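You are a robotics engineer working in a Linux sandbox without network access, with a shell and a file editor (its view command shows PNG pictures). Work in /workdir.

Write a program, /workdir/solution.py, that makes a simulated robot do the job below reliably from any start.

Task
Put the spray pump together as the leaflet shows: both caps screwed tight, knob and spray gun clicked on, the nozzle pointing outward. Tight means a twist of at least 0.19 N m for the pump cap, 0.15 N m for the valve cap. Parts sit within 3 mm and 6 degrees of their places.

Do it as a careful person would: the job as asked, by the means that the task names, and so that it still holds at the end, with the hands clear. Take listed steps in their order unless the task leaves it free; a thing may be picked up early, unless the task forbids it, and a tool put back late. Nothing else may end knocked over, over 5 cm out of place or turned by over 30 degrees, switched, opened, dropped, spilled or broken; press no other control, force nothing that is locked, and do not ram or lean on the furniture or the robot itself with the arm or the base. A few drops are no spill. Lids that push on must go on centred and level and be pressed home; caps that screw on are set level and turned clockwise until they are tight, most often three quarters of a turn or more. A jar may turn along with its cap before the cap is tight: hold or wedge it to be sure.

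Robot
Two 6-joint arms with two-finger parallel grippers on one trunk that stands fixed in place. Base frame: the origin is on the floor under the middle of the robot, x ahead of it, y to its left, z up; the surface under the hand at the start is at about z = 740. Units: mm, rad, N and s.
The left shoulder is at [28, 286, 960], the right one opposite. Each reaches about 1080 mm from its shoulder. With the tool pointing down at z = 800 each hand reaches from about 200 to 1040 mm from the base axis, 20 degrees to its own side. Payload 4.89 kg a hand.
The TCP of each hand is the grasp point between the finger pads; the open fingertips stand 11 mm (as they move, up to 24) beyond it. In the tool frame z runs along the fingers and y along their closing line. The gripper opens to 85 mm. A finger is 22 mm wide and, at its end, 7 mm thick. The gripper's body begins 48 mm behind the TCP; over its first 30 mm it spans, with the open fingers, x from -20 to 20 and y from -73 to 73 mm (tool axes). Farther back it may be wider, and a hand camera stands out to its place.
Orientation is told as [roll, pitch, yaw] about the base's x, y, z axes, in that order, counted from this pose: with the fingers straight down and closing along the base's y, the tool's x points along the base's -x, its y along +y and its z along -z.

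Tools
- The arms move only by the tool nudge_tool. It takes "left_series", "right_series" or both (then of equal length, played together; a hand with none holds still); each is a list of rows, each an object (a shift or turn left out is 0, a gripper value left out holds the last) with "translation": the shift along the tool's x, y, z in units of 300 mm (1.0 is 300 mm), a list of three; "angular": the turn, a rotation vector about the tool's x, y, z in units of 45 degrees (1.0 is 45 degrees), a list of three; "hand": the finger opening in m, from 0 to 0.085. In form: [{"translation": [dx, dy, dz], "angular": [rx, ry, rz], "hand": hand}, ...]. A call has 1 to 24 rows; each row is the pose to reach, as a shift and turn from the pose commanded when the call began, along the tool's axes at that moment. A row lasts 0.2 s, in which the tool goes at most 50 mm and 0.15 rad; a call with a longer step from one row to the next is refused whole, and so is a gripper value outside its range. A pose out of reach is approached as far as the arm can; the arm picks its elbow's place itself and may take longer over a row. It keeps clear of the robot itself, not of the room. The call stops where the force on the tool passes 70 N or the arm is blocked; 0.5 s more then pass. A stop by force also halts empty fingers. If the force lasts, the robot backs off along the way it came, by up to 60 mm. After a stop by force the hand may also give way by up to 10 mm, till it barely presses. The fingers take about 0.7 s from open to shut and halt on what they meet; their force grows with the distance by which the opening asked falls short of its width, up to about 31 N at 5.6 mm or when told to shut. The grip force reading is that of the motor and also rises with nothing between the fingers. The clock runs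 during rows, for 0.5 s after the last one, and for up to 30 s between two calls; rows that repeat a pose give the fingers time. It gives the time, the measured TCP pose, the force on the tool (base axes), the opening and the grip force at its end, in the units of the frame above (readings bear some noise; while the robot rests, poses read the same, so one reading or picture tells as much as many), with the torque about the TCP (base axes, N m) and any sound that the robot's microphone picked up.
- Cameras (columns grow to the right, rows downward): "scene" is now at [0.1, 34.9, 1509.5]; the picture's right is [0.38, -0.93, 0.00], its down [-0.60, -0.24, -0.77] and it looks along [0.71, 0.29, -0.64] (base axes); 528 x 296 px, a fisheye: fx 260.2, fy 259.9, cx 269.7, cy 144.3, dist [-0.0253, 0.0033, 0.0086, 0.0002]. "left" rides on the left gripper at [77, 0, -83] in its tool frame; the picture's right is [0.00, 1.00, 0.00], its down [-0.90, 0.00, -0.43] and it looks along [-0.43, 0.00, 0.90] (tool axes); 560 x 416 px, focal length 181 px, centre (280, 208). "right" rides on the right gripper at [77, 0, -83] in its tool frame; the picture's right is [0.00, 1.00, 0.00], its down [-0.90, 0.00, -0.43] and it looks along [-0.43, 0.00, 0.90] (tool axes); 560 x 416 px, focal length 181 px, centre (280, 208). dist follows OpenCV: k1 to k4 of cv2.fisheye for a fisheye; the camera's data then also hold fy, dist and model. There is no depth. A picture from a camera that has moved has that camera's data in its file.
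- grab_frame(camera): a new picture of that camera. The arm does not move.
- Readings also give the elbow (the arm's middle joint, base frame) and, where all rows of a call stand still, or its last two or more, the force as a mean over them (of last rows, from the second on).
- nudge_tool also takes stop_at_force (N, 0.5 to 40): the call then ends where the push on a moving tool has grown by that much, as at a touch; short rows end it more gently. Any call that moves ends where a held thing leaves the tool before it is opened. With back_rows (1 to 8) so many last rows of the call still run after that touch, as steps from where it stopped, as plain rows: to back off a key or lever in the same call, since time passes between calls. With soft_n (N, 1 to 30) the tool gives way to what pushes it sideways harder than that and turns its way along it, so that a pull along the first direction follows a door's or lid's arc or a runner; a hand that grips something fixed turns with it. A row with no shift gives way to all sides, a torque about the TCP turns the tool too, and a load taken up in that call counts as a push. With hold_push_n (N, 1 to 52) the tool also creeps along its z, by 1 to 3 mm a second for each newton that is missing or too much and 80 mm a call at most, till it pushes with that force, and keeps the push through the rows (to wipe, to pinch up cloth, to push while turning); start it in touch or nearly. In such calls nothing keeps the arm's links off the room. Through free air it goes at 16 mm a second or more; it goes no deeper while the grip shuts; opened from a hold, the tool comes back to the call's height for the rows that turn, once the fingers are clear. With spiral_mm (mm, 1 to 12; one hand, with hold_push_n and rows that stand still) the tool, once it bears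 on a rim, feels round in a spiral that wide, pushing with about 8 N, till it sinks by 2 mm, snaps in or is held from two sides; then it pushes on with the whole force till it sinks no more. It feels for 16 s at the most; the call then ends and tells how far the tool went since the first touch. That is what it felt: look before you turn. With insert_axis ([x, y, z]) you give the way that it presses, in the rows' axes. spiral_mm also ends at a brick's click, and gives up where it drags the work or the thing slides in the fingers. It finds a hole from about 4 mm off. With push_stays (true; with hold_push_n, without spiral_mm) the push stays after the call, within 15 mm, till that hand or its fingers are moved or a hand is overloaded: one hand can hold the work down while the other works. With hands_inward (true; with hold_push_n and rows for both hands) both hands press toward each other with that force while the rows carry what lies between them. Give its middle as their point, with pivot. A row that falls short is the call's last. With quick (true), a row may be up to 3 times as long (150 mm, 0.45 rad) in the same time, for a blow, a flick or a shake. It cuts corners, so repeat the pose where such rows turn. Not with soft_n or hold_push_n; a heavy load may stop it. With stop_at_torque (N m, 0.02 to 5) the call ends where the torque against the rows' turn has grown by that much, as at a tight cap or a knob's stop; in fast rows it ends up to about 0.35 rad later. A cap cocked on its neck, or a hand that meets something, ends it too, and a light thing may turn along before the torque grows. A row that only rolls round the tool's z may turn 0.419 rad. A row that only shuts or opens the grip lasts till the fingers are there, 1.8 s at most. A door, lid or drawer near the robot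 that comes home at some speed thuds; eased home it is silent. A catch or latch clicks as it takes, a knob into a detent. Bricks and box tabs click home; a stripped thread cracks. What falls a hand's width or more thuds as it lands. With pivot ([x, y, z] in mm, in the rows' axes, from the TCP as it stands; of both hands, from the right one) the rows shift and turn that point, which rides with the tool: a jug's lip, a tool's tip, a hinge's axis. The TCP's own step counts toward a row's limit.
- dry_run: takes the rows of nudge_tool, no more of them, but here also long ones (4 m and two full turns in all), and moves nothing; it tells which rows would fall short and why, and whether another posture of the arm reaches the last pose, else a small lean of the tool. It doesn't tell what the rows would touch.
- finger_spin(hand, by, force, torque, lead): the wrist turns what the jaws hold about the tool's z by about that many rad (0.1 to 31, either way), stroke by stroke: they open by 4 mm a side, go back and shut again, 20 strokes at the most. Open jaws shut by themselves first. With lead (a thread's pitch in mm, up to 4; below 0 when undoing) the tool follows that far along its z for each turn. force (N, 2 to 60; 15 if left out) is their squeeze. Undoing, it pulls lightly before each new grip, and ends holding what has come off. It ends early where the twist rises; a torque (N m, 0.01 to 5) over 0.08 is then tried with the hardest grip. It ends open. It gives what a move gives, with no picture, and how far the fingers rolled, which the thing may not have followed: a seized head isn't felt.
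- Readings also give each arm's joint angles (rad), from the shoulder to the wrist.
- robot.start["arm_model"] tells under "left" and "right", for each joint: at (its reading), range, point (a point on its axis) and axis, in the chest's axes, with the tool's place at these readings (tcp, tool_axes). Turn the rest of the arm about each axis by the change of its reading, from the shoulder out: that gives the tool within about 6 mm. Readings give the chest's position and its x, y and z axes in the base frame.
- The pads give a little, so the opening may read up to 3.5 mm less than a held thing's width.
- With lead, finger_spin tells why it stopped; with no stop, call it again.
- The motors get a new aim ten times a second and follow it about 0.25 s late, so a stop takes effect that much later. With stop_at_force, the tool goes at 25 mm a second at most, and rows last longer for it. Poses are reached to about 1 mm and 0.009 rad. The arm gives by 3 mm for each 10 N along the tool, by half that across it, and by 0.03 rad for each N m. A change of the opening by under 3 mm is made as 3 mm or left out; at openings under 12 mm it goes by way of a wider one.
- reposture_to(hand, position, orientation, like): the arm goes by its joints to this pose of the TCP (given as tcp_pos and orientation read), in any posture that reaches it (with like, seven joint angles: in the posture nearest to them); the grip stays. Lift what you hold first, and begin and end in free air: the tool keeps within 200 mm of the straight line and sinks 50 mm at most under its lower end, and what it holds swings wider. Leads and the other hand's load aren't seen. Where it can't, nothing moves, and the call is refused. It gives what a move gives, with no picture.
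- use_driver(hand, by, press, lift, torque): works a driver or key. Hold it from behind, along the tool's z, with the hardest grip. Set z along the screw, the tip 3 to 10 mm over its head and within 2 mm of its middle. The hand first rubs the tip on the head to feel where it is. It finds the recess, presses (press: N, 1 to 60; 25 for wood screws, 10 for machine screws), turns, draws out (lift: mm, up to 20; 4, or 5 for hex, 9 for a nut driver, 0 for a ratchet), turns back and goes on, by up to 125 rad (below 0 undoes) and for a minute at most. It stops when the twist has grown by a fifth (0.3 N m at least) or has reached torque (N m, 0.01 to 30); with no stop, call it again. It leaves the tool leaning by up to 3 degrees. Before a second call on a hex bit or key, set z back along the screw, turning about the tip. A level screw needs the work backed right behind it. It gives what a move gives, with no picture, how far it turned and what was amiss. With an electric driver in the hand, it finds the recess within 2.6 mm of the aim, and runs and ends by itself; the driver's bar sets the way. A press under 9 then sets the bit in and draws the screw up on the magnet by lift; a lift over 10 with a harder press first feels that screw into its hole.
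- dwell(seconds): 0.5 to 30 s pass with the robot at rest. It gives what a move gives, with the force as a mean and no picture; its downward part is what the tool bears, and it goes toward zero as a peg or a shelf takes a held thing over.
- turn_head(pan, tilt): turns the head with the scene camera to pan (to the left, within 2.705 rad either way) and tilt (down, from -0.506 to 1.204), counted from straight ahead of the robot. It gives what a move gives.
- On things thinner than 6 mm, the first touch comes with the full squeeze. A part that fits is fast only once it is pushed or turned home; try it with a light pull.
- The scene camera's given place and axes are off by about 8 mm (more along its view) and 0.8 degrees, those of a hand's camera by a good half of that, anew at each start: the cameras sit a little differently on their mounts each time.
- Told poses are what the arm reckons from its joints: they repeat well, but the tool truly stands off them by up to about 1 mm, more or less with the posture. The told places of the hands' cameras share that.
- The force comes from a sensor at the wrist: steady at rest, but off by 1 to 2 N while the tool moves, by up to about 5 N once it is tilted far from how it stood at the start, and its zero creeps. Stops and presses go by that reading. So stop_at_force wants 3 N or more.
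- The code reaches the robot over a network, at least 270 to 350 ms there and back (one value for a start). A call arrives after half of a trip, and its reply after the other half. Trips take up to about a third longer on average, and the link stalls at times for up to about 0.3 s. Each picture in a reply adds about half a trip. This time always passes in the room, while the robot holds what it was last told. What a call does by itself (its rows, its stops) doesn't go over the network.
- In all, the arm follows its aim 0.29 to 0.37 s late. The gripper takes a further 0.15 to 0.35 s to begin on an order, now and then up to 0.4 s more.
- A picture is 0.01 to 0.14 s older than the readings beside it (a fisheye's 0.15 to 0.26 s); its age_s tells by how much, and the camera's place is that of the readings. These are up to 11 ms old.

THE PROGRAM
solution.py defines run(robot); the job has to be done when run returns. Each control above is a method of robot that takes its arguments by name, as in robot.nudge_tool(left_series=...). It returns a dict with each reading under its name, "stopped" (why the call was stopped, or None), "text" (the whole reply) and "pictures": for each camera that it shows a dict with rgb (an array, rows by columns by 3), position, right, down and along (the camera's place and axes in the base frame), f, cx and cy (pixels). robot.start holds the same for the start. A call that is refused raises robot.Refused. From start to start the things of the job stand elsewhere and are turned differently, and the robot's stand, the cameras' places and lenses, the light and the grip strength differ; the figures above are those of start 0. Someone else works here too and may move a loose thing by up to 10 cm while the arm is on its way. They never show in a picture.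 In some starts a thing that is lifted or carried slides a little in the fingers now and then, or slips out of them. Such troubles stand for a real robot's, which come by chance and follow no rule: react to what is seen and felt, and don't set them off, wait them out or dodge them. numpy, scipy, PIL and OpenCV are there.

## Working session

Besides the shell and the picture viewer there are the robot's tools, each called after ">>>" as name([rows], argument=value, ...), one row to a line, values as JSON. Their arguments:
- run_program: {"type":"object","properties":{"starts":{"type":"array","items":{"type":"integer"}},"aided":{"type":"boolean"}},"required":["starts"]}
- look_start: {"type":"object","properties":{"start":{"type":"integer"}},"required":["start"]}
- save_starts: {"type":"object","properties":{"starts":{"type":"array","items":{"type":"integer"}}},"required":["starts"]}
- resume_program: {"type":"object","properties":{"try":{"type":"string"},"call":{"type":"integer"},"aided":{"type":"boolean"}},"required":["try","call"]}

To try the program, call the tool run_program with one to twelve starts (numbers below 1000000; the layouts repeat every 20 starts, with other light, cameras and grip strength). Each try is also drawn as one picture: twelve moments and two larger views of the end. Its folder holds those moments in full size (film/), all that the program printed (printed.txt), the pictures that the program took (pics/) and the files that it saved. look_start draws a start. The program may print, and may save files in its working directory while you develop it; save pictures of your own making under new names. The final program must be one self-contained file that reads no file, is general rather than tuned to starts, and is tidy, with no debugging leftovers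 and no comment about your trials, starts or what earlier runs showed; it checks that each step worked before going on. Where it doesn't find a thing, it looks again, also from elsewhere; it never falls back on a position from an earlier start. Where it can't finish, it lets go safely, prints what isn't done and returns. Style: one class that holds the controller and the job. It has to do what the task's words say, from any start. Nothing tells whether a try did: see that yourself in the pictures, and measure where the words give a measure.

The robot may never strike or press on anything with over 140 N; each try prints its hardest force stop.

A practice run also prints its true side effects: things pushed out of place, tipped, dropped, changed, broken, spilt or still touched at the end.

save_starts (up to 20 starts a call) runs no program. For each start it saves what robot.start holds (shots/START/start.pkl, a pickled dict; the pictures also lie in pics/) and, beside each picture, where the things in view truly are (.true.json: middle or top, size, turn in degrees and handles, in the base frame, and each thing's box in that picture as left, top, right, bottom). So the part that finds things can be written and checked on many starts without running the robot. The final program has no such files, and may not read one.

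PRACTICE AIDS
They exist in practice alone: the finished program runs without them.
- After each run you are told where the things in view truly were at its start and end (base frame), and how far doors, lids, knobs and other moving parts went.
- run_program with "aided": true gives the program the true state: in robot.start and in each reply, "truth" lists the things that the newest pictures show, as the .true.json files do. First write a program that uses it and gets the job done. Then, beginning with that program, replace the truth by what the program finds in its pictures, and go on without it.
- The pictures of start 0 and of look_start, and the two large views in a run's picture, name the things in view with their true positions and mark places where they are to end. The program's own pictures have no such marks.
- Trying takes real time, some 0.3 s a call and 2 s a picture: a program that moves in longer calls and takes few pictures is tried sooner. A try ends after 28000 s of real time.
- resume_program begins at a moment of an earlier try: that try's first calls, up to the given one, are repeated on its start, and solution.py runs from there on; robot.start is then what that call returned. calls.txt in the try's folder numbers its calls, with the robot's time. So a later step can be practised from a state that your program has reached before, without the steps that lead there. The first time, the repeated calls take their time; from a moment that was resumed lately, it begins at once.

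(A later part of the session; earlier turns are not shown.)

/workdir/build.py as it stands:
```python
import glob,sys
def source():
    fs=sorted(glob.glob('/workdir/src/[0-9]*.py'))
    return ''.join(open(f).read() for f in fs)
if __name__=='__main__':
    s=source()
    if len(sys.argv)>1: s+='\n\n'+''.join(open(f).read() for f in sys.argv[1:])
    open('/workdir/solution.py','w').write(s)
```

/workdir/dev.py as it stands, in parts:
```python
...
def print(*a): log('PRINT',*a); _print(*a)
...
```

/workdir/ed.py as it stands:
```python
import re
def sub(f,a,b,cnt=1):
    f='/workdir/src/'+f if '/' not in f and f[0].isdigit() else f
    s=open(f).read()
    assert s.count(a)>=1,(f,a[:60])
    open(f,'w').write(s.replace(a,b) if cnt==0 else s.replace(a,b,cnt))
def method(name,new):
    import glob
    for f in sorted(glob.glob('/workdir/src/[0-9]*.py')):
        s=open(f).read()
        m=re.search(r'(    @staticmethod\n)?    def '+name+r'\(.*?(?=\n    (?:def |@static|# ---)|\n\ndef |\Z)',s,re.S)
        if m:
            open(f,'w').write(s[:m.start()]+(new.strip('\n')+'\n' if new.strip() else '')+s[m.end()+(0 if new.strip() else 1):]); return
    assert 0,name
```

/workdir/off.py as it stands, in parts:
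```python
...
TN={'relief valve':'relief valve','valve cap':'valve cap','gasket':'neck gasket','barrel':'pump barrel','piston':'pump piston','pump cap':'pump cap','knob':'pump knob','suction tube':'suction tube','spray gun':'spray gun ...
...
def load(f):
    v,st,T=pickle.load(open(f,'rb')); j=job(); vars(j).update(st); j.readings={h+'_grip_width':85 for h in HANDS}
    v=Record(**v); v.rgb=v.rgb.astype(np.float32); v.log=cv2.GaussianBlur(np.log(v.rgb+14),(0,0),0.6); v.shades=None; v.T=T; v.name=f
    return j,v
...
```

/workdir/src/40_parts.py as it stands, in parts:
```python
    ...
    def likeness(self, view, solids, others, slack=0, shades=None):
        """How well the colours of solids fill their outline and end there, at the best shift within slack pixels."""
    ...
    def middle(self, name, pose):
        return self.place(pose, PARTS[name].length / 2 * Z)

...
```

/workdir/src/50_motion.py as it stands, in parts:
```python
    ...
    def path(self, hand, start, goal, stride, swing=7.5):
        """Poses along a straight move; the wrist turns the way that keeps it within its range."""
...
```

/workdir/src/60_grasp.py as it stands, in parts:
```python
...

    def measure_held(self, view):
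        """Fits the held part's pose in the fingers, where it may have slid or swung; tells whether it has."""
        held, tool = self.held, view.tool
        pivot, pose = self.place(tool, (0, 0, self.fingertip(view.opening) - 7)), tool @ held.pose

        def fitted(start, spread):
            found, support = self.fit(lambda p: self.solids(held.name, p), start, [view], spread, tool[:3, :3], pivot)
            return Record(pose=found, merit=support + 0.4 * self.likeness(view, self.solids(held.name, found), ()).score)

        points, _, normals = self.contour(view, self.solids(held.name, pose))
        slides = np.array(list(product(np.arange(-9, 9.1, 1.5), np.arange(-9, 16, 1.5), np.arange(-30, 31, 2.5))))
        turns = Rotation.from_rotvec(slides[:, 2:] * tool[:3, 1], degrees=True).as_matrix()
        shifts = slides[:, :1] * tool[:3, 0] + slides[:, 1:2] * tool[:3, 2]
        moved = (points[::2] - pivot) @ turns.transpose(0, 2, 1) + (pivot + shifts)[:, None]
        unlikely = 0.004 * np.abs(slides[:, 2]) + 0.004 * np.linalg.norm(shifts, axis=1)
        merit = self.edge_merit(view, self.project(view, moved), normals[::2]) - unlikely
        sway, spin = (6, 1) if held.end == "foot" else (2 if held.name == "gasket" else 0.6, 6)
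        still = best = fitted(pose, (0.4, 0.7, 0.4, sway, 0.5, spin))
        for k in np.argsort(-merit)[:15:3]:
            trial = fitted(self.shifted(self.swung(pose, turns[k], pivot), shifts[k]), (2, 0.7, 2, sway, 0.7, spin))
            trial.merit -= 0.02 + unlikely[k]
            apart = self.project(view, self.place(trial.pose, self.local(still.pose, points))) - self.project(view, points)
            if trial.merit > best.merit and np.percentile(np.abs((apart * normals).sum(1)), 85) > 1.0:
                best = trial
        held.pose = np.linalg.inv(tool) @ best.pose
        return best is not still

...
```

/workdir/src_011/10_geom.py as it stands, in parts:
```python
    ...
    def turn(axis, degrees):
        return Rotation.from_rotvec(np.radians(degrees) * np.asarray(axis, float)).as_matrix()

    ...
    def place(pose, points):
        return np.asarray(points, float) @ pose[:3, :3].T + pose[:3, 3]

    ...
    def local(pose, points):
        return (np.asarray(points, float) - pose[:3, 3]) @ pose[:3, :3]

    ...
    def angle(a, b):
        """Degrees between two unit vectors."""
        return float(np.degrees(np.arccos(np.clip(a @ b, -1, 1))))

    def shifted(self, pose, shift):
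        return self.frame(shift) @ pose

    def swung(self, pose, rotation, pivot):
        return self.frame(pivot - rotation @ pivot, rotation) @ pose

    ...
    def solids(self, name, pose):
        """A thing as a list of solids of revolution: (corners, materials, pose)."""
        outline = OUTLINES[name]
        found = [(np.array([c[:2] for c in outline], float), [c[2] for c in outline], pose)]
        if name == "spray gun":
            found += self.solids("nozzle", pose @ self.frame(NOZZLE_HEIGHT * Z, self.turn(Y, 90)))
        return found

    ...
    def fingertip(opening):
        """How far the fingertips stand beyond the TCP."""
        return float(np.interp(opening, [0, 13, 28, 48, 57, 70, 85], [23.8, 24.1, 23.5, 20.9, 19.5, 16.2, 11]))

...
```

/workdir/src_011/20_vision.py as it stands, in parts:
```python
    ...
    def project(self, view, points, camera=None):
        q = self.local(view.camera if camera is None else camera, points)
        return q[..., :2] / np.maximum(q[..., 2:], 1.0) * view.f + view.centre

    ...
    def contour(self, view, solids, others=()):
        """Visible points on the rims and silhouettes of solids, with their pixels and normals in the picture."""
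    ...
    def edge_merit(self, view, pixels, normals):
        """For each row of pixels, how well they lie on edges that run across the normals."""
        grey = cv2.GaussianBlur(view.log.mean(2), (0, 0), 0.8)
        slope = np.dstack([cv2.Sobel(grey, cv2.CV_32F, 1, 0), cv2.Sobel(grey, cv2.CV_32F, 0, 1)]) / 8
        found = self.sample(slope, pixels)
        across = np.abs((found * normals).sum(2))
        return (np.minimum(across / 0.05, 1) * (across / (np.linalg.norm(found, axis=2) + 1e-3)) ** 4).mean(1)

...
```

```bash
cd /workdir && tail -22 runs/012_start7/log.txt | cut -c1-210; echo; grep -h "TRUESLIDE" -A12 runs/012_start8/log.txt | tail -13 | cut -c1-200
```

```text
[309 756s]  search knob 2 merit 0.57 0.97 0.91 [  52.7 -169.8   34.2] err [-0.2 -0.2 -0.1] tilt 180.0/180 2.7s
   plan_grasp:1057 < plan_grasp:1533 < pick:1096 < install:1419 < install:1579
PRINT knob: there is no room to grasp it
[309 756s] INSTALL knob
[313 766s]  search knob 2 merit 0.48 0.96 0.90 [  52.7 -169.7   34.2] err [-0.1 -0.1 -0. ] tilt 180.0/180 1.0s
[313 766s]  search knob 2 merit 0.48 0.96 0.90 [  52.7 -169.7   34.2] err [-0.1 -0.1 -0. ] tilt 180.0/180 2.9s
   plan_grasp:1057 < plan_grasp:1533 < pick:1096 < install:1419 < install:1579
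PRINT knob: there is no room to grasp it
[313 766s] INSTALL knob
[317 776s]  search knob 2 merit 0.39 0.96 0.88 [  53.  -169.8   34.2] err [ 0.1 -0.2 -0. ] tilt 180.0/180 0.9s
[317 776s]  search knob 2 merit 0.39 0.96 0.88 [  53.  -169.8   34.2] err [ 0.1 -0.2 -0. ] tilt 180.0/180 2.8s
[334 804s]  search knob 10 merit 0.38 0.97 0.85 [  53.1 -169.9   34.2] err [ 0.2 -0.3 -0.1] tilt 180.0/180 3.8s
[334 804s]  search knob 10 merit 0.38 0.97 0.85 [  53.1 -169.9   34.2] err [ 0.2 -0.3 -0.1] tilt 180.0/180 12.4s
[351 848s]  search knob 8 merit 0.38 0.97 0.85 [  52.9 -169.5   34.3] err [0.1 0.1 0.1] tilt 180.0/180 3.2s
[351 848s]  search knob 8 merit 0.38 0.97 0.85 [  52.9 -169.5   34.3] err [0.1 0.1 0.1] tilt 180.0/180 10.4s
  !! 360 875.7 right hand out of reach, approached as far as the arm can: row 10 (row 10: joint 3 at its end (1 is at the shoulder); short by 14.0 mm and 0.0 rad)
  !! 361 876.9 right hand out of reach, approached as far as the arm can: row 1 (row 1: joint 3 at its end (1 is at the shoulder); short by 7.0 mm and 0.0 rad)
  !! 362 878.0 right hand out of reach, approached as far as the arm can: row 1 (row 1: joint 3 at its end (1 is at the shoulder); short by 6.0 mm and 0.0 rad)
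   go:873 < travel:975 < survey:784 < recall:1135 < pick:1091 < install:1419 < install:1579
PRINT knob: the right hand did not get where it was sent
PRINT Not done: knob, suction tube, spray gun
[363 882s] END

[289 703s]  held knob SLID TRUESLIDE [  0.5   1.1 151.7] w 28.4 d [ 0.2  0.2 10.2] 0.1 err [  0.4  -0.5 142.6] tilt 0.3/0
   check_held:910 < move:859 < go:867 < travel:972 < carry:1273 < insert:1287 < install:1428 < install:1579
PRINT knob: it slipped out of the fingers
[291 706s] INSTALL knob
[295 711s]  search knob 2 merit 0.95 0.96 0.93 [-108.9 -270.4    0. ] err [0.2 0.6 1. ] tilt 0.0/0 0.2s
[295 711s]  plan knob right top 0 yaw -0 [-0. -0.  0.] room 25.0 open 61.4
[297 714s]  search knob 1 merit 0.95 0.97 0.92 [-108.9 -270.7    0. ] err [0.2 0.4 1. ] tilt 0.0/0 0.1s
[299 717s]  search knob 2 merit 0.86 0.89 0.84 [-108.6 -270.6    0.1] err [0.6 0.4 1.1] tilt 0.0/0 0.1s
[303 724s]  take knob right w 41.2 [ 0.2  0.  35.6] err [0.6 0.1 1.1] tilt 0.4/0
[305 727s]  held knob   [-0.2 -0.1  0.2] w 41.2 d [-0.1  0.1 -0. ] 0.1 err [0.6 0.4 1.3] tilt 0.3/0
[307 730s]  held knob   [-0.3 -0.3 -0. ] w 41.2 d [0.1 0.1 0.1] 0.2 err [-0.2  0.8  1.2] tilt 0.4/0
[307 730s]  tank d [0. 1.] err [-0.8  0.6] yaw 1.1
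[311 739s]  feel True foot [  0.9  -0.1 170.4] F [-1.1, -0.3, 1.7] [922.0, 957.0]
```

```bash
cd /workdir && cp -r src src_012 && cat > t8.py <<'EOF'
from off import *
import sys
def episodes(run):
    pose=None
    for f in sorted(glob.glob(f'runs/{run}/0*.pkl')):
        if not any(k in f for k in ('install','insert','hand_over')) : continue
        j,v=load(f)
        if j.held is None or j.held.hand!=v.hand: continue
        key=(j.held.name,j.held.hand,j.held.end)
        if 'install' in f or key!=last: pose=j.held.pose
        last=key
        j.held.pose=pose
        yield j,v
def cen(j,n,p): return j.place(p,[18.5,0,30.5]) if n=='spray gun' else j.middle(n,p)
if __name__=='__main__':
  out=[]
  for run in sys.argv[1:]:
    for j,v in episodes(run):
        n=j.held.name; t=v.T.get(TN[n]); true=j.local(v.tool,t['centre']); P=v.tool@j.held.pose
        pe=j.local(v.tool,cen(j,n,P))-true
        if np.abs(pe).max()>20: continue
        piv=j.place(v.tool,(0,0,j.fingertip(v.opening)-7))
        sway,spin=(6,1) if j.held.end=='foot' else (0.6,6)
        def fitted(start,spread):
            found,support=j.fit(lambda p:j.solids(n,p),start,[v],spread,v.tool[:3,:3],piv)
            return found,support+0.4*j.likeness(v,j.solids(n,found),()).score
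        res=[]
        for dz in (-6,-3,0,3,6):
            Q,m=fitted(j.shifted(P,dz*v.tool[:3,2]),(0.4,0.7,1.2,sway,0.5,spin)); res.append((m,*(j.local(v.tool,cen(j,n,Q))-true)))
        out.append((run,os.path.basename(v.name)[:12],n,j.held.end,pe,np.array(res)))
  pickle.dump(out,open('t8.pkl','wb'))
EOF
time python3 t8.py $(cd runs; ls -d 012_*) && python3 - <<'EOF'
import pickle,numpy as np
np.set_printoptions(precision=2,suppress=True,linewidth=170)
o=pickle.load(open('/workdir/t8.pkl','rb'))
for n in sorted({(r[2],r[3]) for r in o}):
    R=[r for r in o if (r[2],r[3])==n]
    M=np.array([r[5][:,0] for r in R]); E=np.array([r[5][r[5][:,0].argmax(),1:] for r in R]); P=np.array([r[4] for r in R]); S=np.array([r[5][2,1:] for r in R])
    print(n,len(R),'merit',M.mean(0),'still min %.2f'%M[:,2].min(),'maxgain %.2f'%(M.max(1)-M[:,2]).max())
    print('     prior',P.mean(0),P.std(0),'still',S.mean(0),S.std(0),'best',E.mean(0),E.std(0),np.abs(E).max(0))
EOF
```

```text
('barrel', 'top') 22 merit [0.78 1.02 1.11 1.11 0.74] still min 0.96 maxgain 0.04
     prior [ 0.29 -0.14 -0.48] [0.58 0.68 0.48] still [ 0.06  0.04 -0.22] [0.54 0.58 0.58] best [-0.04  0.05 -0.  ] [0.58 0.57 0.63] [1.68 1.13 1.3 ]
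('gasket', 'top') 30 merit [0.69 0.87 0.87 0.85 0.53] still min 0.38 maxgain 0.54
     prior [-0.05 -0.11 -0.  ] [0.59 0.6  0.98] still [-0.35  0.04  0.28] [0.65 0.63 0.8 ] best [-0.55  0.08 -0.16] [0.59 0.62 1.51] [1.84 1.37 3.4 ]
('knob', 'top') 21 merit [0.47 1.05 1.09 1.07 0.49] still min 0.92 maxgain 0.04
     prior [-0.21  0.02 -0.72] [0.47 0.36 0.62] still [-0.33  0.16 -0.72] [0.43 0.48 0.57] best [-0.4   0.17 -0.6 ] [0.47 0.49 0.67] [1.24 0.94 1.91]
('piston', 'top') 28 merit [0.91 0.94 0.95 0.94 0.9 ] still min 0.73 maxgain 0.11
     prior [ 0.16  0.01 -0.79] [0.68 0.49 1.06] still [ 0.33  0.19 -0.55] [0.69 0.49 1.26] best [ 0.32  0.19 -0.84] [0.71 0.49 1.81] [2.19 0.98 5.41]
('pump cap', 'top') 31 merit [0.73 0.79 0.86 0.83 0.56] still min 0.63 maxgain 0.07
     prior [-0.16 -0.12 -0.26] [0.54 0.41 0.65] still [-0.25  0.02 -0.06] [0.55 0.42 0.61] best [-0.26  0.   -0.43] [0.6  0.42 1.93] [1.75 0.94 5.57]
('relief valve', 'top') 35 merit [0.62 0.93 1.04 0.85 0.61] still min 0.60 maxgain 0.26
     prior [-0.16  0.1  -0.95] [0.93 0.42 1.41] still [-0.21  0.1  -1.26] [0.92 0.44 1.2 ] best [-0.17  0.1  -1.44] [0.93 0.43 1.35] [1.81 1.12 4.04]
('spray gun', 'foot') 17 merit [0.64 1.01 1.06 0.95 0.62] still min 0.75 maxgain 0.14
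     prior [ 0.23 -0.2  -1.39] [0.74 0.41 0.52] still [ 0.23 -0.17 -1.73] [0.73 0.32 0.75] best [ 0.23 -0.19 -1.85] [0.77 0.36 1.24] [1.77 0.8  4.52]
('spray gun', 'top') 10 merit [0.79 1.03 1.04 0.73 0.67] still min 0.87 maxgain 0.05
     prior [ 0.07 -0.02  0.57] [0.85 0.61 0.64] still [ 0.08  0.16 -0.56] [0.74 0.62 0.69] best [ 0.18  0.16 -0.72] [0.77 0.62 0.74] [1.37 1.15 1.48]
('suction tube', 'foot') 2 merit [0.87 0.97 0.97 0.89 0.67] still min 0.89 maxgain 0.01
     prior [-1.02  0.44 -0.35] [0.48 0.29 0.25] still [-1.1  -0.11 -0.73] [0.49 0.32 0.19] best [-0.95 -0.11 -1.49] [0.34 0.31 0.95] [1.29 0.42 2.44]
('suction tube', 'top') 45 merit [0.64 0.73 0.8  0.77 0.72] still min 0.59 maxgain 0.09
     prior [-0.73 -0.21  0.08] [0.95 0.55 1.09] still [-0.67  0.14 -0.01] [0.94 0.48 0.74] best [-0.64  0.14  1.06] [0.91 0.48 2.68] [3.86 1.02 9.27]
('valve cap', 'top') 28 merit [0.71 0.95 1.15 1.07 0.55] still min 0.93 maxgain 0.06
     prior [-0.1  -0.02 -0.11] [0.66 0.56 0.63] still [-0.12  0.25 -0.11] [0.61 0.47 0.84] best [-0.18  0.25  0.  ] [0.62 0.47 0.87] [1.64 1.44 1.85]
real	0m37.882s
user	0m36.722s
sys	0m0.941s
```

```bash
cd /workdir && cat > e3.py <<'EOF'
from ed import *
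method('measure_held','''
    def measure_held(self, view, wariness=0.15):
        """Fits the held part's pose in the fingers; tells whether it has slid or swung.

        A slip other than out along the fingers is believed only if it fits better by the wariness."""
        held, tool = self.held, view.tool
        pivot, pose = self.place(tool, (0, 0, self.fingertip(view.opening) - 7)), tool @ held.pose
        sway, spin = (6, 1) if held.end == "foot" else (2 if held.name == "gasket" else 0.6, 6)

        def fitted(start, x, swing, unlikely):
            found, support = self.fit(lambda p: self.solids(held.name, p), start, [view],
                                      (x, 0.7, 1.2, sway, swing, spin), tool[:3, :3], pivot)
            colour = self.likeness(view, self.solids(held.name, found), ()).score
            return Record(pose=found, merit=support + 0.4 * colour - unlikely)

        trials = [fitted(self.shifted(pose, z * tool[:3, 2]), 0.4, 0.5, 0.06 * (z > 0) + 0.01 * z) for z in (0, 4, 8)]
        points, _, normals = self.contour(view, self.solids(held.name, pose))
        slides = np.array(list(product(np.arange(-9, 9.1, 1.5), np.arange(-9, 16, 1.5), np.arange(-30, 31, 2.5))))
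        turns = Rotation.from_rotvec(slides[:, 2:] * tool[:3, 1], degrees=True).as_matrix()
        shifts = slides[:, :1] * tool[:3, 0] + slides[:, 1:2] * tool[:3, 2]
        moved = (points[::2] - pivot) @ turns.transpose(0, 2, 1) + (pivot + shifts)[:, None]
        unlikely = 0.004 * np.abs(slides[:, 2]) + 0.004 * np.linalg.norm(shifts, axis=1)
        merit = self.edge_merit(view, self.project(view, moved), normals[::2]) - unlikely
        trials += [fitted(self.shifted(self.swung(pose, turns[k], pivot), shifts[k]), 1.2, 0.7, wariness + unlikely[k])
                   for k in np.argsort(-merit)[:15:3]]
        best = max(trials, key=lambda trial: trial.merit)
        held.pose = np.linalg.inv(tool) @ best.pose
        return best is not trials[0]
''')
EOF
python3 e3.py && cat > t9.py <<'EOF'
from t8 import *
import copy
rng=np.random.default_rng(0); out=[]
for run in sys.argv[1:]:
    for j,v in episodes(run):
        n=j.held.name; t=v.T.get(TN[n]); true=j.local(v.tool,t['centre']); P0=j.held.pose.copy()
        if np.abs(cen(j,n,P0)-true).max()>20: continue
        piv=np.array((0,0,j.fingertip(v.opening)-7)); row={}
        for k,P in (('none',P0),('z',j.shifted(P0,-5*Z)),('x',j.shifted(P0,4*X*rng.choice([-1,1]))),('rot',j.swung(P0,j.turn(Y,8*rng.choice([-1,1])),piv))):
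            j.held.pose=P; s=j.measure_held(v)
            row[k]=(s,np.linalg.norm((j.held.pose-P0)[:2,3]),(j.held.pose-P0)[2,3],j.angle(j.held.pose[:3,2],P0[:3,2]))
        out.append((run,os.path.basename(v.name)[:12],n,j.held.end,row))
        if row['none'][0]: print(run,out[-1][1:4],np.array(row['none'],float),'prior err',cen(j,n,P0)-true,'now',cen(j,n,j.held.pose)-true,t['tilt'])
for n in sorted({(r[2],r[3]) for r in out}):
    R=[r[4] for r in out if (r[2],r[3])==n]
    print(n,len(R),{k:'%.2f'%np.mean([r[k][1]<2.5 and abs(r[k][2])<3 and r[k][3]<3 for r in R]) for k in R[0]})
EOF
time python3 t9.py $(cd runs; ls -d 012_*)
```

```text
012_start0 ('0067_insert.', 'relief valve', 'top') [ 1.    1.56 -0.03  0.18] prior err [ 0.45 -0.05  0.  ] now [-1.09  0.02 -0.37] 1
012_start0 ('0228_install', 'pump cap', 'top') [1.   2.08 1.76 1.21] prior err [-0.14 -0.16 -0.01] now [-3.03 -0.36  2.45] 0
012_start10 ('0160_install', 'gasket', 'top') [ 1.    4.16  0.71 12.55] prior err [ 0.87  0.16 -0.7 ] now [-0.63 -0.34 -0.75] 4
012_start10 ('0229_install', 'pump cap', 'top') [1.   2.43 2.7  2.19] prior err [ 1.21  0.06 -0.72] now [-1.95 -0.17  1.99] 0
012_start10 ('0233_insert.', 'pump cap', 'top') [1.   2.29 2.45 2.19] prior err [ 0.54  0.09 -0.65] now [-2.78 -0.18  2.07] 2
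012_start11 ('0276_install', 'pump cap', 'top') [ 1.    0.27 -1.8   2.44] prior err [-0.21 -0.14 -0.68] now [ 0.43  0.18 -2.1 ] 0
012_start11 ('0279_insert.', 'pump cap', 'top') [1.   0.82 2.6  2.25] prior err [-0.19 -0.15  0.3 ] now [-1.96 -0.11  2.9 ] 2
012_start12 ('0170_insert.', 'gasket', 'top') [1.   1.39 1.24 7.38] prior err [-0.83  0.43 -1.24] now [-0.99  0.87 -0.71] 6
012_start13 ('0244_install', 'pump cap', 'top') [1.   1.72 1.72 1.25] prior err [-0.3   0.41 -0.2 ] now [-2.2   1.04  1.39] 0
012_start19 ('0090_insert.', 'relief valve', 'top') [ 1.    0.65 -1.44  2.69] prior err [-0.37  0.58  0.81] now [-1.91  0.05  0.64] 2
012_start19 ('0289_insert.', 'piston', 'top') [1.   0.22 4.25 0.3 ] prior err [-0.35 -0.67  0.06] now [-0.33 -0.35  2.24] 0
012_start8 ('0161_install', 'gasket', 'top') [1.   1.6  2.55 1.24] prior err [ 0.13 -0.54 -0.91] now [ 0.74 -0.61 -0.94] 0
012_start8 ('0164_insert.', 'gasket', 'top') [1.   1.4  3.22 1.08] prior err [-0.41  0.18 -2.28] now [-1.61  0.64  0.11] 1
012_start8 ('0235_insert.', 'pump cap', 'top') [ 1.    0.5  -1.23  2.2 ] prior err [-0.69 -0.45 -1.26] now [-0.35 -0.18 -2.46] 2
012_start9 ('0173_install', 'gasket', 'top') [ 1.    2.32 -2.14  1.07] prior err [0.67 1.7  2.04] now [-0.7   1.43 -1.25] 14
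012_start9 ('0175_insert.', 'gasket', 'top') [ 1.    1.84 -2.97  0.18] prior err [0.16 1.22 1.74] now [-1.91  0.74 -1.17] 6
012_start9 ('0183_insert.', 'gasket', 'top') [ 1.    2.44 -2.34  1.56] prior err [0.53 0.98 1.82] now [-2.2   0.3  -0.42] 5
('barrel', 'top') 22 {'none': '1.00', 'z': '1.00', 'x': '1.00', 'rot': '0.91'}
('gasket', 'top') 30 {'none': '0.90', 'z': '0.40', 'x': '0.53', 'rot': '0.27'}
('knob', 'top') 21 {'none': '1.00', 'z': '1.00', 'x': '1.00', 'rot': '0.95'}
('piston', 'top') 28 {'none': '0.96', 'z': '0.04', 'x': '0.61', 'rot': '0.64'}
('pump cap', 'top') 31 {'none': '1.00', 'z': '0.68', 'x': '0.87', 'rot': '0.77'}
('relief valve', 'top') 35 {'none': '1.00', 'z': '0.83', 'x': '0.54', 'rot': '0.31'}
('spray gun', 'foot') 17 {'none': '1.00', 'z': '0.88', 'x': '0.94', 'rot': '0.65'}
('spray gun', 'top') 10 {'none': '1.00', 'z': '1.00', 'x': '1.00', 'rot': '0.80'}
('suction tube', 'foot') 2 {'none': '1.00', 'z': '0.00', 'x': '0.50', 'rot': '1.00'}
('suction tube', 'top') 45 {'none': '1.00', 'z': '0.67', 'x': '0.16', 'rot': '0.16'}
('valve cap', 'top') 28 {'none': '1.00', 'z': '0.93', 'x': '0.86', 'rot': '0.36'}
real	3m41.840s
user	3m38.741s
sys	0m3.904s
```

```bash
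cd /workdir && ls runs/012_start11/pics | wc -l; ls runs/012_start11/pics | head -12; wc -l runs/012_start11/calls.txt; grep -c grab_frame runs/012_start11/calls.txt; for s in 3 9 10 12 13; do echo $s $(wc -l < runs/012_start$s/calls.txt) $(tail -1 runs/012_start$s/calls.txt) $(stat -c %y runs/012_start$s/0003_calibrate.pkl | cut -c12-19) $(stat -c %y runs/012_start$s/log.txt| cut -c12-19); done; df -h /workdir | tail -1; du -sh runs
```

```text
312
000_left.json
000_left.png
000_right.json
000_right.png
000_scene.json
000_scene.png
003_left.json
003_left.png
006_left.json
006_left.png
008_left.json
008_left.png
516 runs/012_start11/calls.txt
153
3 363 363 860.1 s nudge_tool 20:26:11 20:53:24
9 382 382 897.0 s nudge_tool 20:26:09 20:53:33
10 363 363 847.4 s nudge_tool 20:26:10 20:53:22
12 405 405 979.3 s nudge_tool 20:25:15 20:57:06
13 389 389 859.8 s nudge_tool 20:24:25 20:51:39
/dev/vda        252G  3.4G   78G   5% /
2.0G	runs
```

```bash
cd /workdir && grep -H " inspect suction\| inspect piston\| inspect barrel" runs/012_*/log.txt | sed 's/runs.012_//;s/.log.txt//' | cut -c1-150 | sort -k4,4 -s | awk '{c[$1 $4]++; if(c[$1 $4]<3) print}'; grep -h -A7 "take spray gun.* w 3" runs/012_start{3,9,13}/log.txt | grep "feel\|press" | cut -c1-150
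```

```text
start0:[192 461s]  inspect barrel 44 [ 1.1  0.6 43.8] err [-0.3 -0.4 -0.1] tilt 0.5/0 [796.0, 904.0] 0.75 0.83
start10:[195 440s]  inspect barrel 44 [-0.1  1.  43. ] err [-1.  -0.   0.2] tilt 0.5/0 [796.0, 904.0] 0.69 0.84
start11:[243 574s]  inspect barrel 44 [ 1.7  0.9 43.5] err [-0.4  0.3 -0.4] tilt 0.7/0 [796.0, 904.0] 0.73 0.90
start12:[206 489s]  inspect barrel 44 [ 0.6 -0.7 43.9] err [-0.3 -0.2  0.6] tilt 0.3/0 [796.0, 904.0] 0.83 0.87
start13:[211 462s]  inspect barrel 44 [-0.6 -0.  43.7] err [-0.1 -0.   0.2] tilt 0.1/0 [796.0, 904.0] 0.84 0.91
start19:[276 745s]  inspect barrel 44 [-0.9 -0.7 43.9] err [-0.6  0.8  0.3] tilt 0.4/0 [796.0, 904.0] 0.84 0.88
start3:[174 420s]  inspect barrel 44 [ 2.  -1.  42.8] err [ 0.  -0.3 -0.7] tilt 0.5/0 [796.0, 904.0] 0.81 0.87
start4:[214 496s]  inspect barrel 44 [ 1.3 -0.7 43.5] err [ 0.7 -0.  -0.1] tilt 0.5/0 [796.0, 904.0] 0.82 0.97
start7:[183 440s]  inspect barrel 44 [ 0.2 -1.1 44.3] err [0.6 0.  0.1] tilt 0.4/0 [796.0, 904.0] 0.85 0.85
start8:[197 462s]  inspect barrel 44 [ 1.3 -0.3 42.8] err [ 0.2 -0.6 -0.2] tilt 0.6/0 [796.0, 904.0] 0.78 0.89
start9:[219 520s]  inspect barrel 44 [ 1.5  1.3 43.9] err [ 1.1  0.8 -0. ] tilt 0.4/0 [796.0, 904.0] 0.80 0.90
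start0:[213 500s]  inspect piston 47.7 [ 0.9 -0.  47.2] err [ 1.  -0.7 -0.2] tilt 0.3/0 [800.0, 935.0] 0.58 0.66
start10:[219 495s]  inspect piston 47.7 [-0.2  0.3 47.2] err [-1.4 -0.   0.9] tilt 0.5/0 [800.0, 935.0] 0.51 0.79
start11:[266 619s]  inspect piston 47.7 [ 1.2 -0.8 47.4] err [-0.5  0.1  0. ] tilt 0.2/0 [800.0, 935.0] 0.63 0.76
start12:[230 537s]  inspect piston 47.7 [ 0.3 -1.4 47.1] err [0.8 0.1 0.3] tilt 0.2/0 [800.0, 935.0] 0.76 0.72
start13:[234 508s]  inspect piston 47.7 [ 0.   0.6 47.2] err [-0.4  0.2  0.2] tilt 0.1/0 [800.0, 935.0] 0.88 0.79
start19:[300 794s]  inspect piston 47.7 [-0.8 -1.9 47.1] err [-1.1 -0.1  0. ] tilt 0.4/0 [800.0, 935.0] 0.75 0.75
start3:[198 469s]  inspect piston 47.7 [ 0.5 -0.6 47.2] err [ 0.2 -0.3  0.2] tilt 0.1/0 [800.0, 935.0] 0.85 0.77
start4:[296 750s]  inspect piston 47.7 [ 0.4  0.4 47.4] err [0.2 0.6 0.2] tilt 0.2/0 [800.0, 935.0] 0.89 0.74
start7:[205 484s]  inspect piston 47.7 [-0.7 -0.  47.8] err [-0.4  1.2  0.1] tilt 0.3/0 [800.0, 935.0] 0.89 0.76
start8:[219 504s]  inspect piston 47.7 [ 0.3 -1.7 46.9] err [ 0.2 -0.5  0.4] tilt 0.3/0 [800.0, 935.0] 0.82 0.75
start9:[241 564s]  inspect piston 47.7 [ 0.4  1.8 47.1] err [ 0.5  0.1 -0.3] tilt 0.2/0 [800.0, 935.0] 0.85 0.73
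start0:[329 786s]  inspect suction tube 14 [  3.2 -67.   14.5] err [ 0.4 -0.4  0.5] tilt 0.8/0 [766.0, 902.0] 0.44 0.65
start0:[337 799s]  inspect suction tube 14 [  2.4 -66.8  16.8] err [-1.3  0.6  2.8] tilt 0.5/0 [766.0, 902.0] 0.27 0.98
start0:[381 910s]  inspect suction tube 14 [  4.5 -66.6  15.5] err [0.2 0.9 1.6] tilt 1.2/0 [766.0, 902.0] 0.36 0.62
start0:[427 1028s]  inspect suction tube 14 [  3.1 -66.2  15.8] err [-1.6  1.6  1.9] tilt 0.8/0 [766.0, 902.0] 0.25 0.63
start0:[460 1111s]  inspect suction tube 14 [  3.9 -66.5  18.6] err [-1.2  1.3  4.6] tilt 1.0/0 [766.0, 902.0] 0.23 0.66
start0:[499 1224s]  inspect suction tube 14 [ -0.1 -64.1  21.6] err [-3.6  3.2  7.7] tilt 0.4/0 [766.0, 902.0] 0.18 0.70
start0:[507 1237s]  inspect suction tube 14 [  1.4 -67.4  19. ] err [-2.3  0.7  5. ] tilt 0.3/0 [766.0, 902.0] 0.29 0.98
start0:[538 1295s]  inspect suction tube 14 [  4.2 -67.7  17.6] err [ 0.2 -0.5  3.6] tilt 1.2/0 [766.0, 902.0] 0.24 0.65
start10:[324 752s]  inspect suction tube 14 [ -0.5 -65.4  15.4] err [0.3 0.7 2.6] tilt 0.4/0 [766.0, 902.0] 0.58 0.90
start11:[385 935s]  inspect suction tube 14 [  2.5 -67.6  14.7] err [0.2 0.2 0.8] tilt 0.7/0 [766.0, 902.0] 0.41 0.81
start11:[393 948s]  inspect suction tube 14 [  5.  -68.2  14.5] err [ 1.2 -0.1  0.6] tilt 1.4/0 [766.0, 902.0] 0.57 0.98
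start11:[401 963s]  inspect suction tube 14 [  3.8 -68.2  14.1] err [0.8 0.1 0.2] tilt 1.0/0 [766.0, 902.0] 0.51 0.98
start11:[435 1044s]  inspect suction tube 14 [  2.9 -65.5  17.6] err [0.9 2.1 3.7] tilt 0.9/0 [766.0, 902.0] 0.41 0.64
start11:[443 1058s]  inspect suction tube 14 [  2.8 -69.5  15. ] err [0.4 0.2 1.1] tilt 1.0/0 [766.0, 902.0] 0.42 0.98
start11:[474 1130s]  inspect suction tube 14 [  3.9 -67.7  14.9] err [0.6 0.2 1.1] tilt 1.2/0 [766.0, 902.0] 0.47 0.67
start11:[507 1205s]  inspect suction tube 14 [  4.1 -66.4  14.6] err [0.8 1.5 0.8] tilt 1.2/0 [766.0, 902.0] 0.46 0.69
start11:[515 1219s]  inspect suction tube 14 [  4.4 -69.3  14.3] err [0.8 0.2 0.4] tilt 1.4/0 [766.0, 902.0] 0.55 0.98
start12:[366 897s]  inspect suction tube 14 [ -1.4 -67.1  13.1] err [-0.4  0.2 -0.2] tilt 0.2/0 [766.0, 902.0] 0.54 0.72
start13:[346 775s]  inspect suction tube 14 [  2.5 -67.7  13. ] err [ 1.  -0.3 -0.5] tilt 0.8/0 [766.0, 902.0] 0.58 0.84
start19:[404 1074s]  inspect suction tube 14 [  0.3 -66.7  11. ] err [55.3 73.9 71.4] tilt 0.2/87 [744.0, 776.0] 0.52 0.88
start19:[412 1089s]  inspect suction tube 14 [  0.3 -66.7  11. ] err [55.3 74.  71.4] tilt 0.2/87 [744.0, 776.0] 0.55 0.87
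start19:[420 1104s]  inspect suction tube 14 [  0.6 -66.5  10.7] err [55.5 74.  71.2] tilt 0.2/87 [744.0, 776.0] 0.53 0.90
start19:[428 1119s]  inspect suction tube 14 [  0.4 -66.6  10.6] err [55.4 74.  71.1] tilt 0.2/87 [744.0, 776.0] 0.56 0.89
start19:[436 1134s]  inspect suction tube 14 [  0.1 -66.5  10.9] err [55.3 74.  71.4] tilt 0.1/87 [744.0, 776.0] 0.56 0.87
start19:[486 1262s]  inspect suction tube 14 [  1.2 -65.6  14.2] err [0.1 0.1 0.6] tilt 0.4/0 [766.0, 902.0] 0.61 0.78
start3:[311 753s]  inspect suction tube 14 [ -1.  -66.5  13.7] err [-0.1  0.1  0.2] tilt 0.4/0 [766.0, 902.0] 0.37 0.78
start3:[319 766s]  inspect suction tube 14 [  1.  -67.2  13.3] err [ 0.8  0.3 -0.2] tilt 0.5/0 [766.0, 902.0] 0.52 0.98
start4:[396 993s]  inspect suction tube 14 [  0.3 -66.9  11.1] err [30.  58.7 71.5] tilt 0.2/87 [743.0, 778.0] 0.54 0.92
start4:[416 1044s]  inspect suction tube 14 [  0.4 -67.9  11.7] err [29.8 58.3 72.1] tilt 0.5/87 [743.0, 778.0] 0.52 0.92
start8:[342 796s]  inspect suction tube 14 [  1.3 -66.1  13.1] err [0.1 0.9 0.1] tilt 0.4/0 [766.0, 902.0] 0.62 0.80
start9:[340 808s]  inspect suction tube 14 [ -0.1 -63.6  13.7] err [-0.5  1.6 -0.2] tilt 0.7/0 [766.0, 902.0] 0.57 0.98
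[352 838s]  feel True foot [ -0.6 -66.8 118.1] F [-0.9, -0.4, 1.1] [869.0, 931.0]
[354 842s]  press 22 {} [ -0.6 -67.  117.3] F [-1.0, -2.1, 4.6]
[356 845s]  press 32 {} [ -0.5 -67.5 116.6] F [-0.1, -2.4, 2.9]
[371 874s]  feel True foot [ -0.2 -64.9 117.2] F [-1.1, 1.5, 0.7] [869.0, 931.0]
[373 878s]  press 22 {} [  0.  -65.3 116.5] F [-1.6, 1.5, 3.6]
[375 881s]  press 32 {} [  0.3 -65.4 115.1] F [-1.6, 2.7, 5.3]
[378 838s]  feel True foot [ -0.3 -66.4 117.9] F [-0.1, -0.7, 1.9] [869.0, 930.0]
[380 842s]  press 22 {} [ -0.1 -66.5 117.6] F [0.2, -3.1, 3.4]
```

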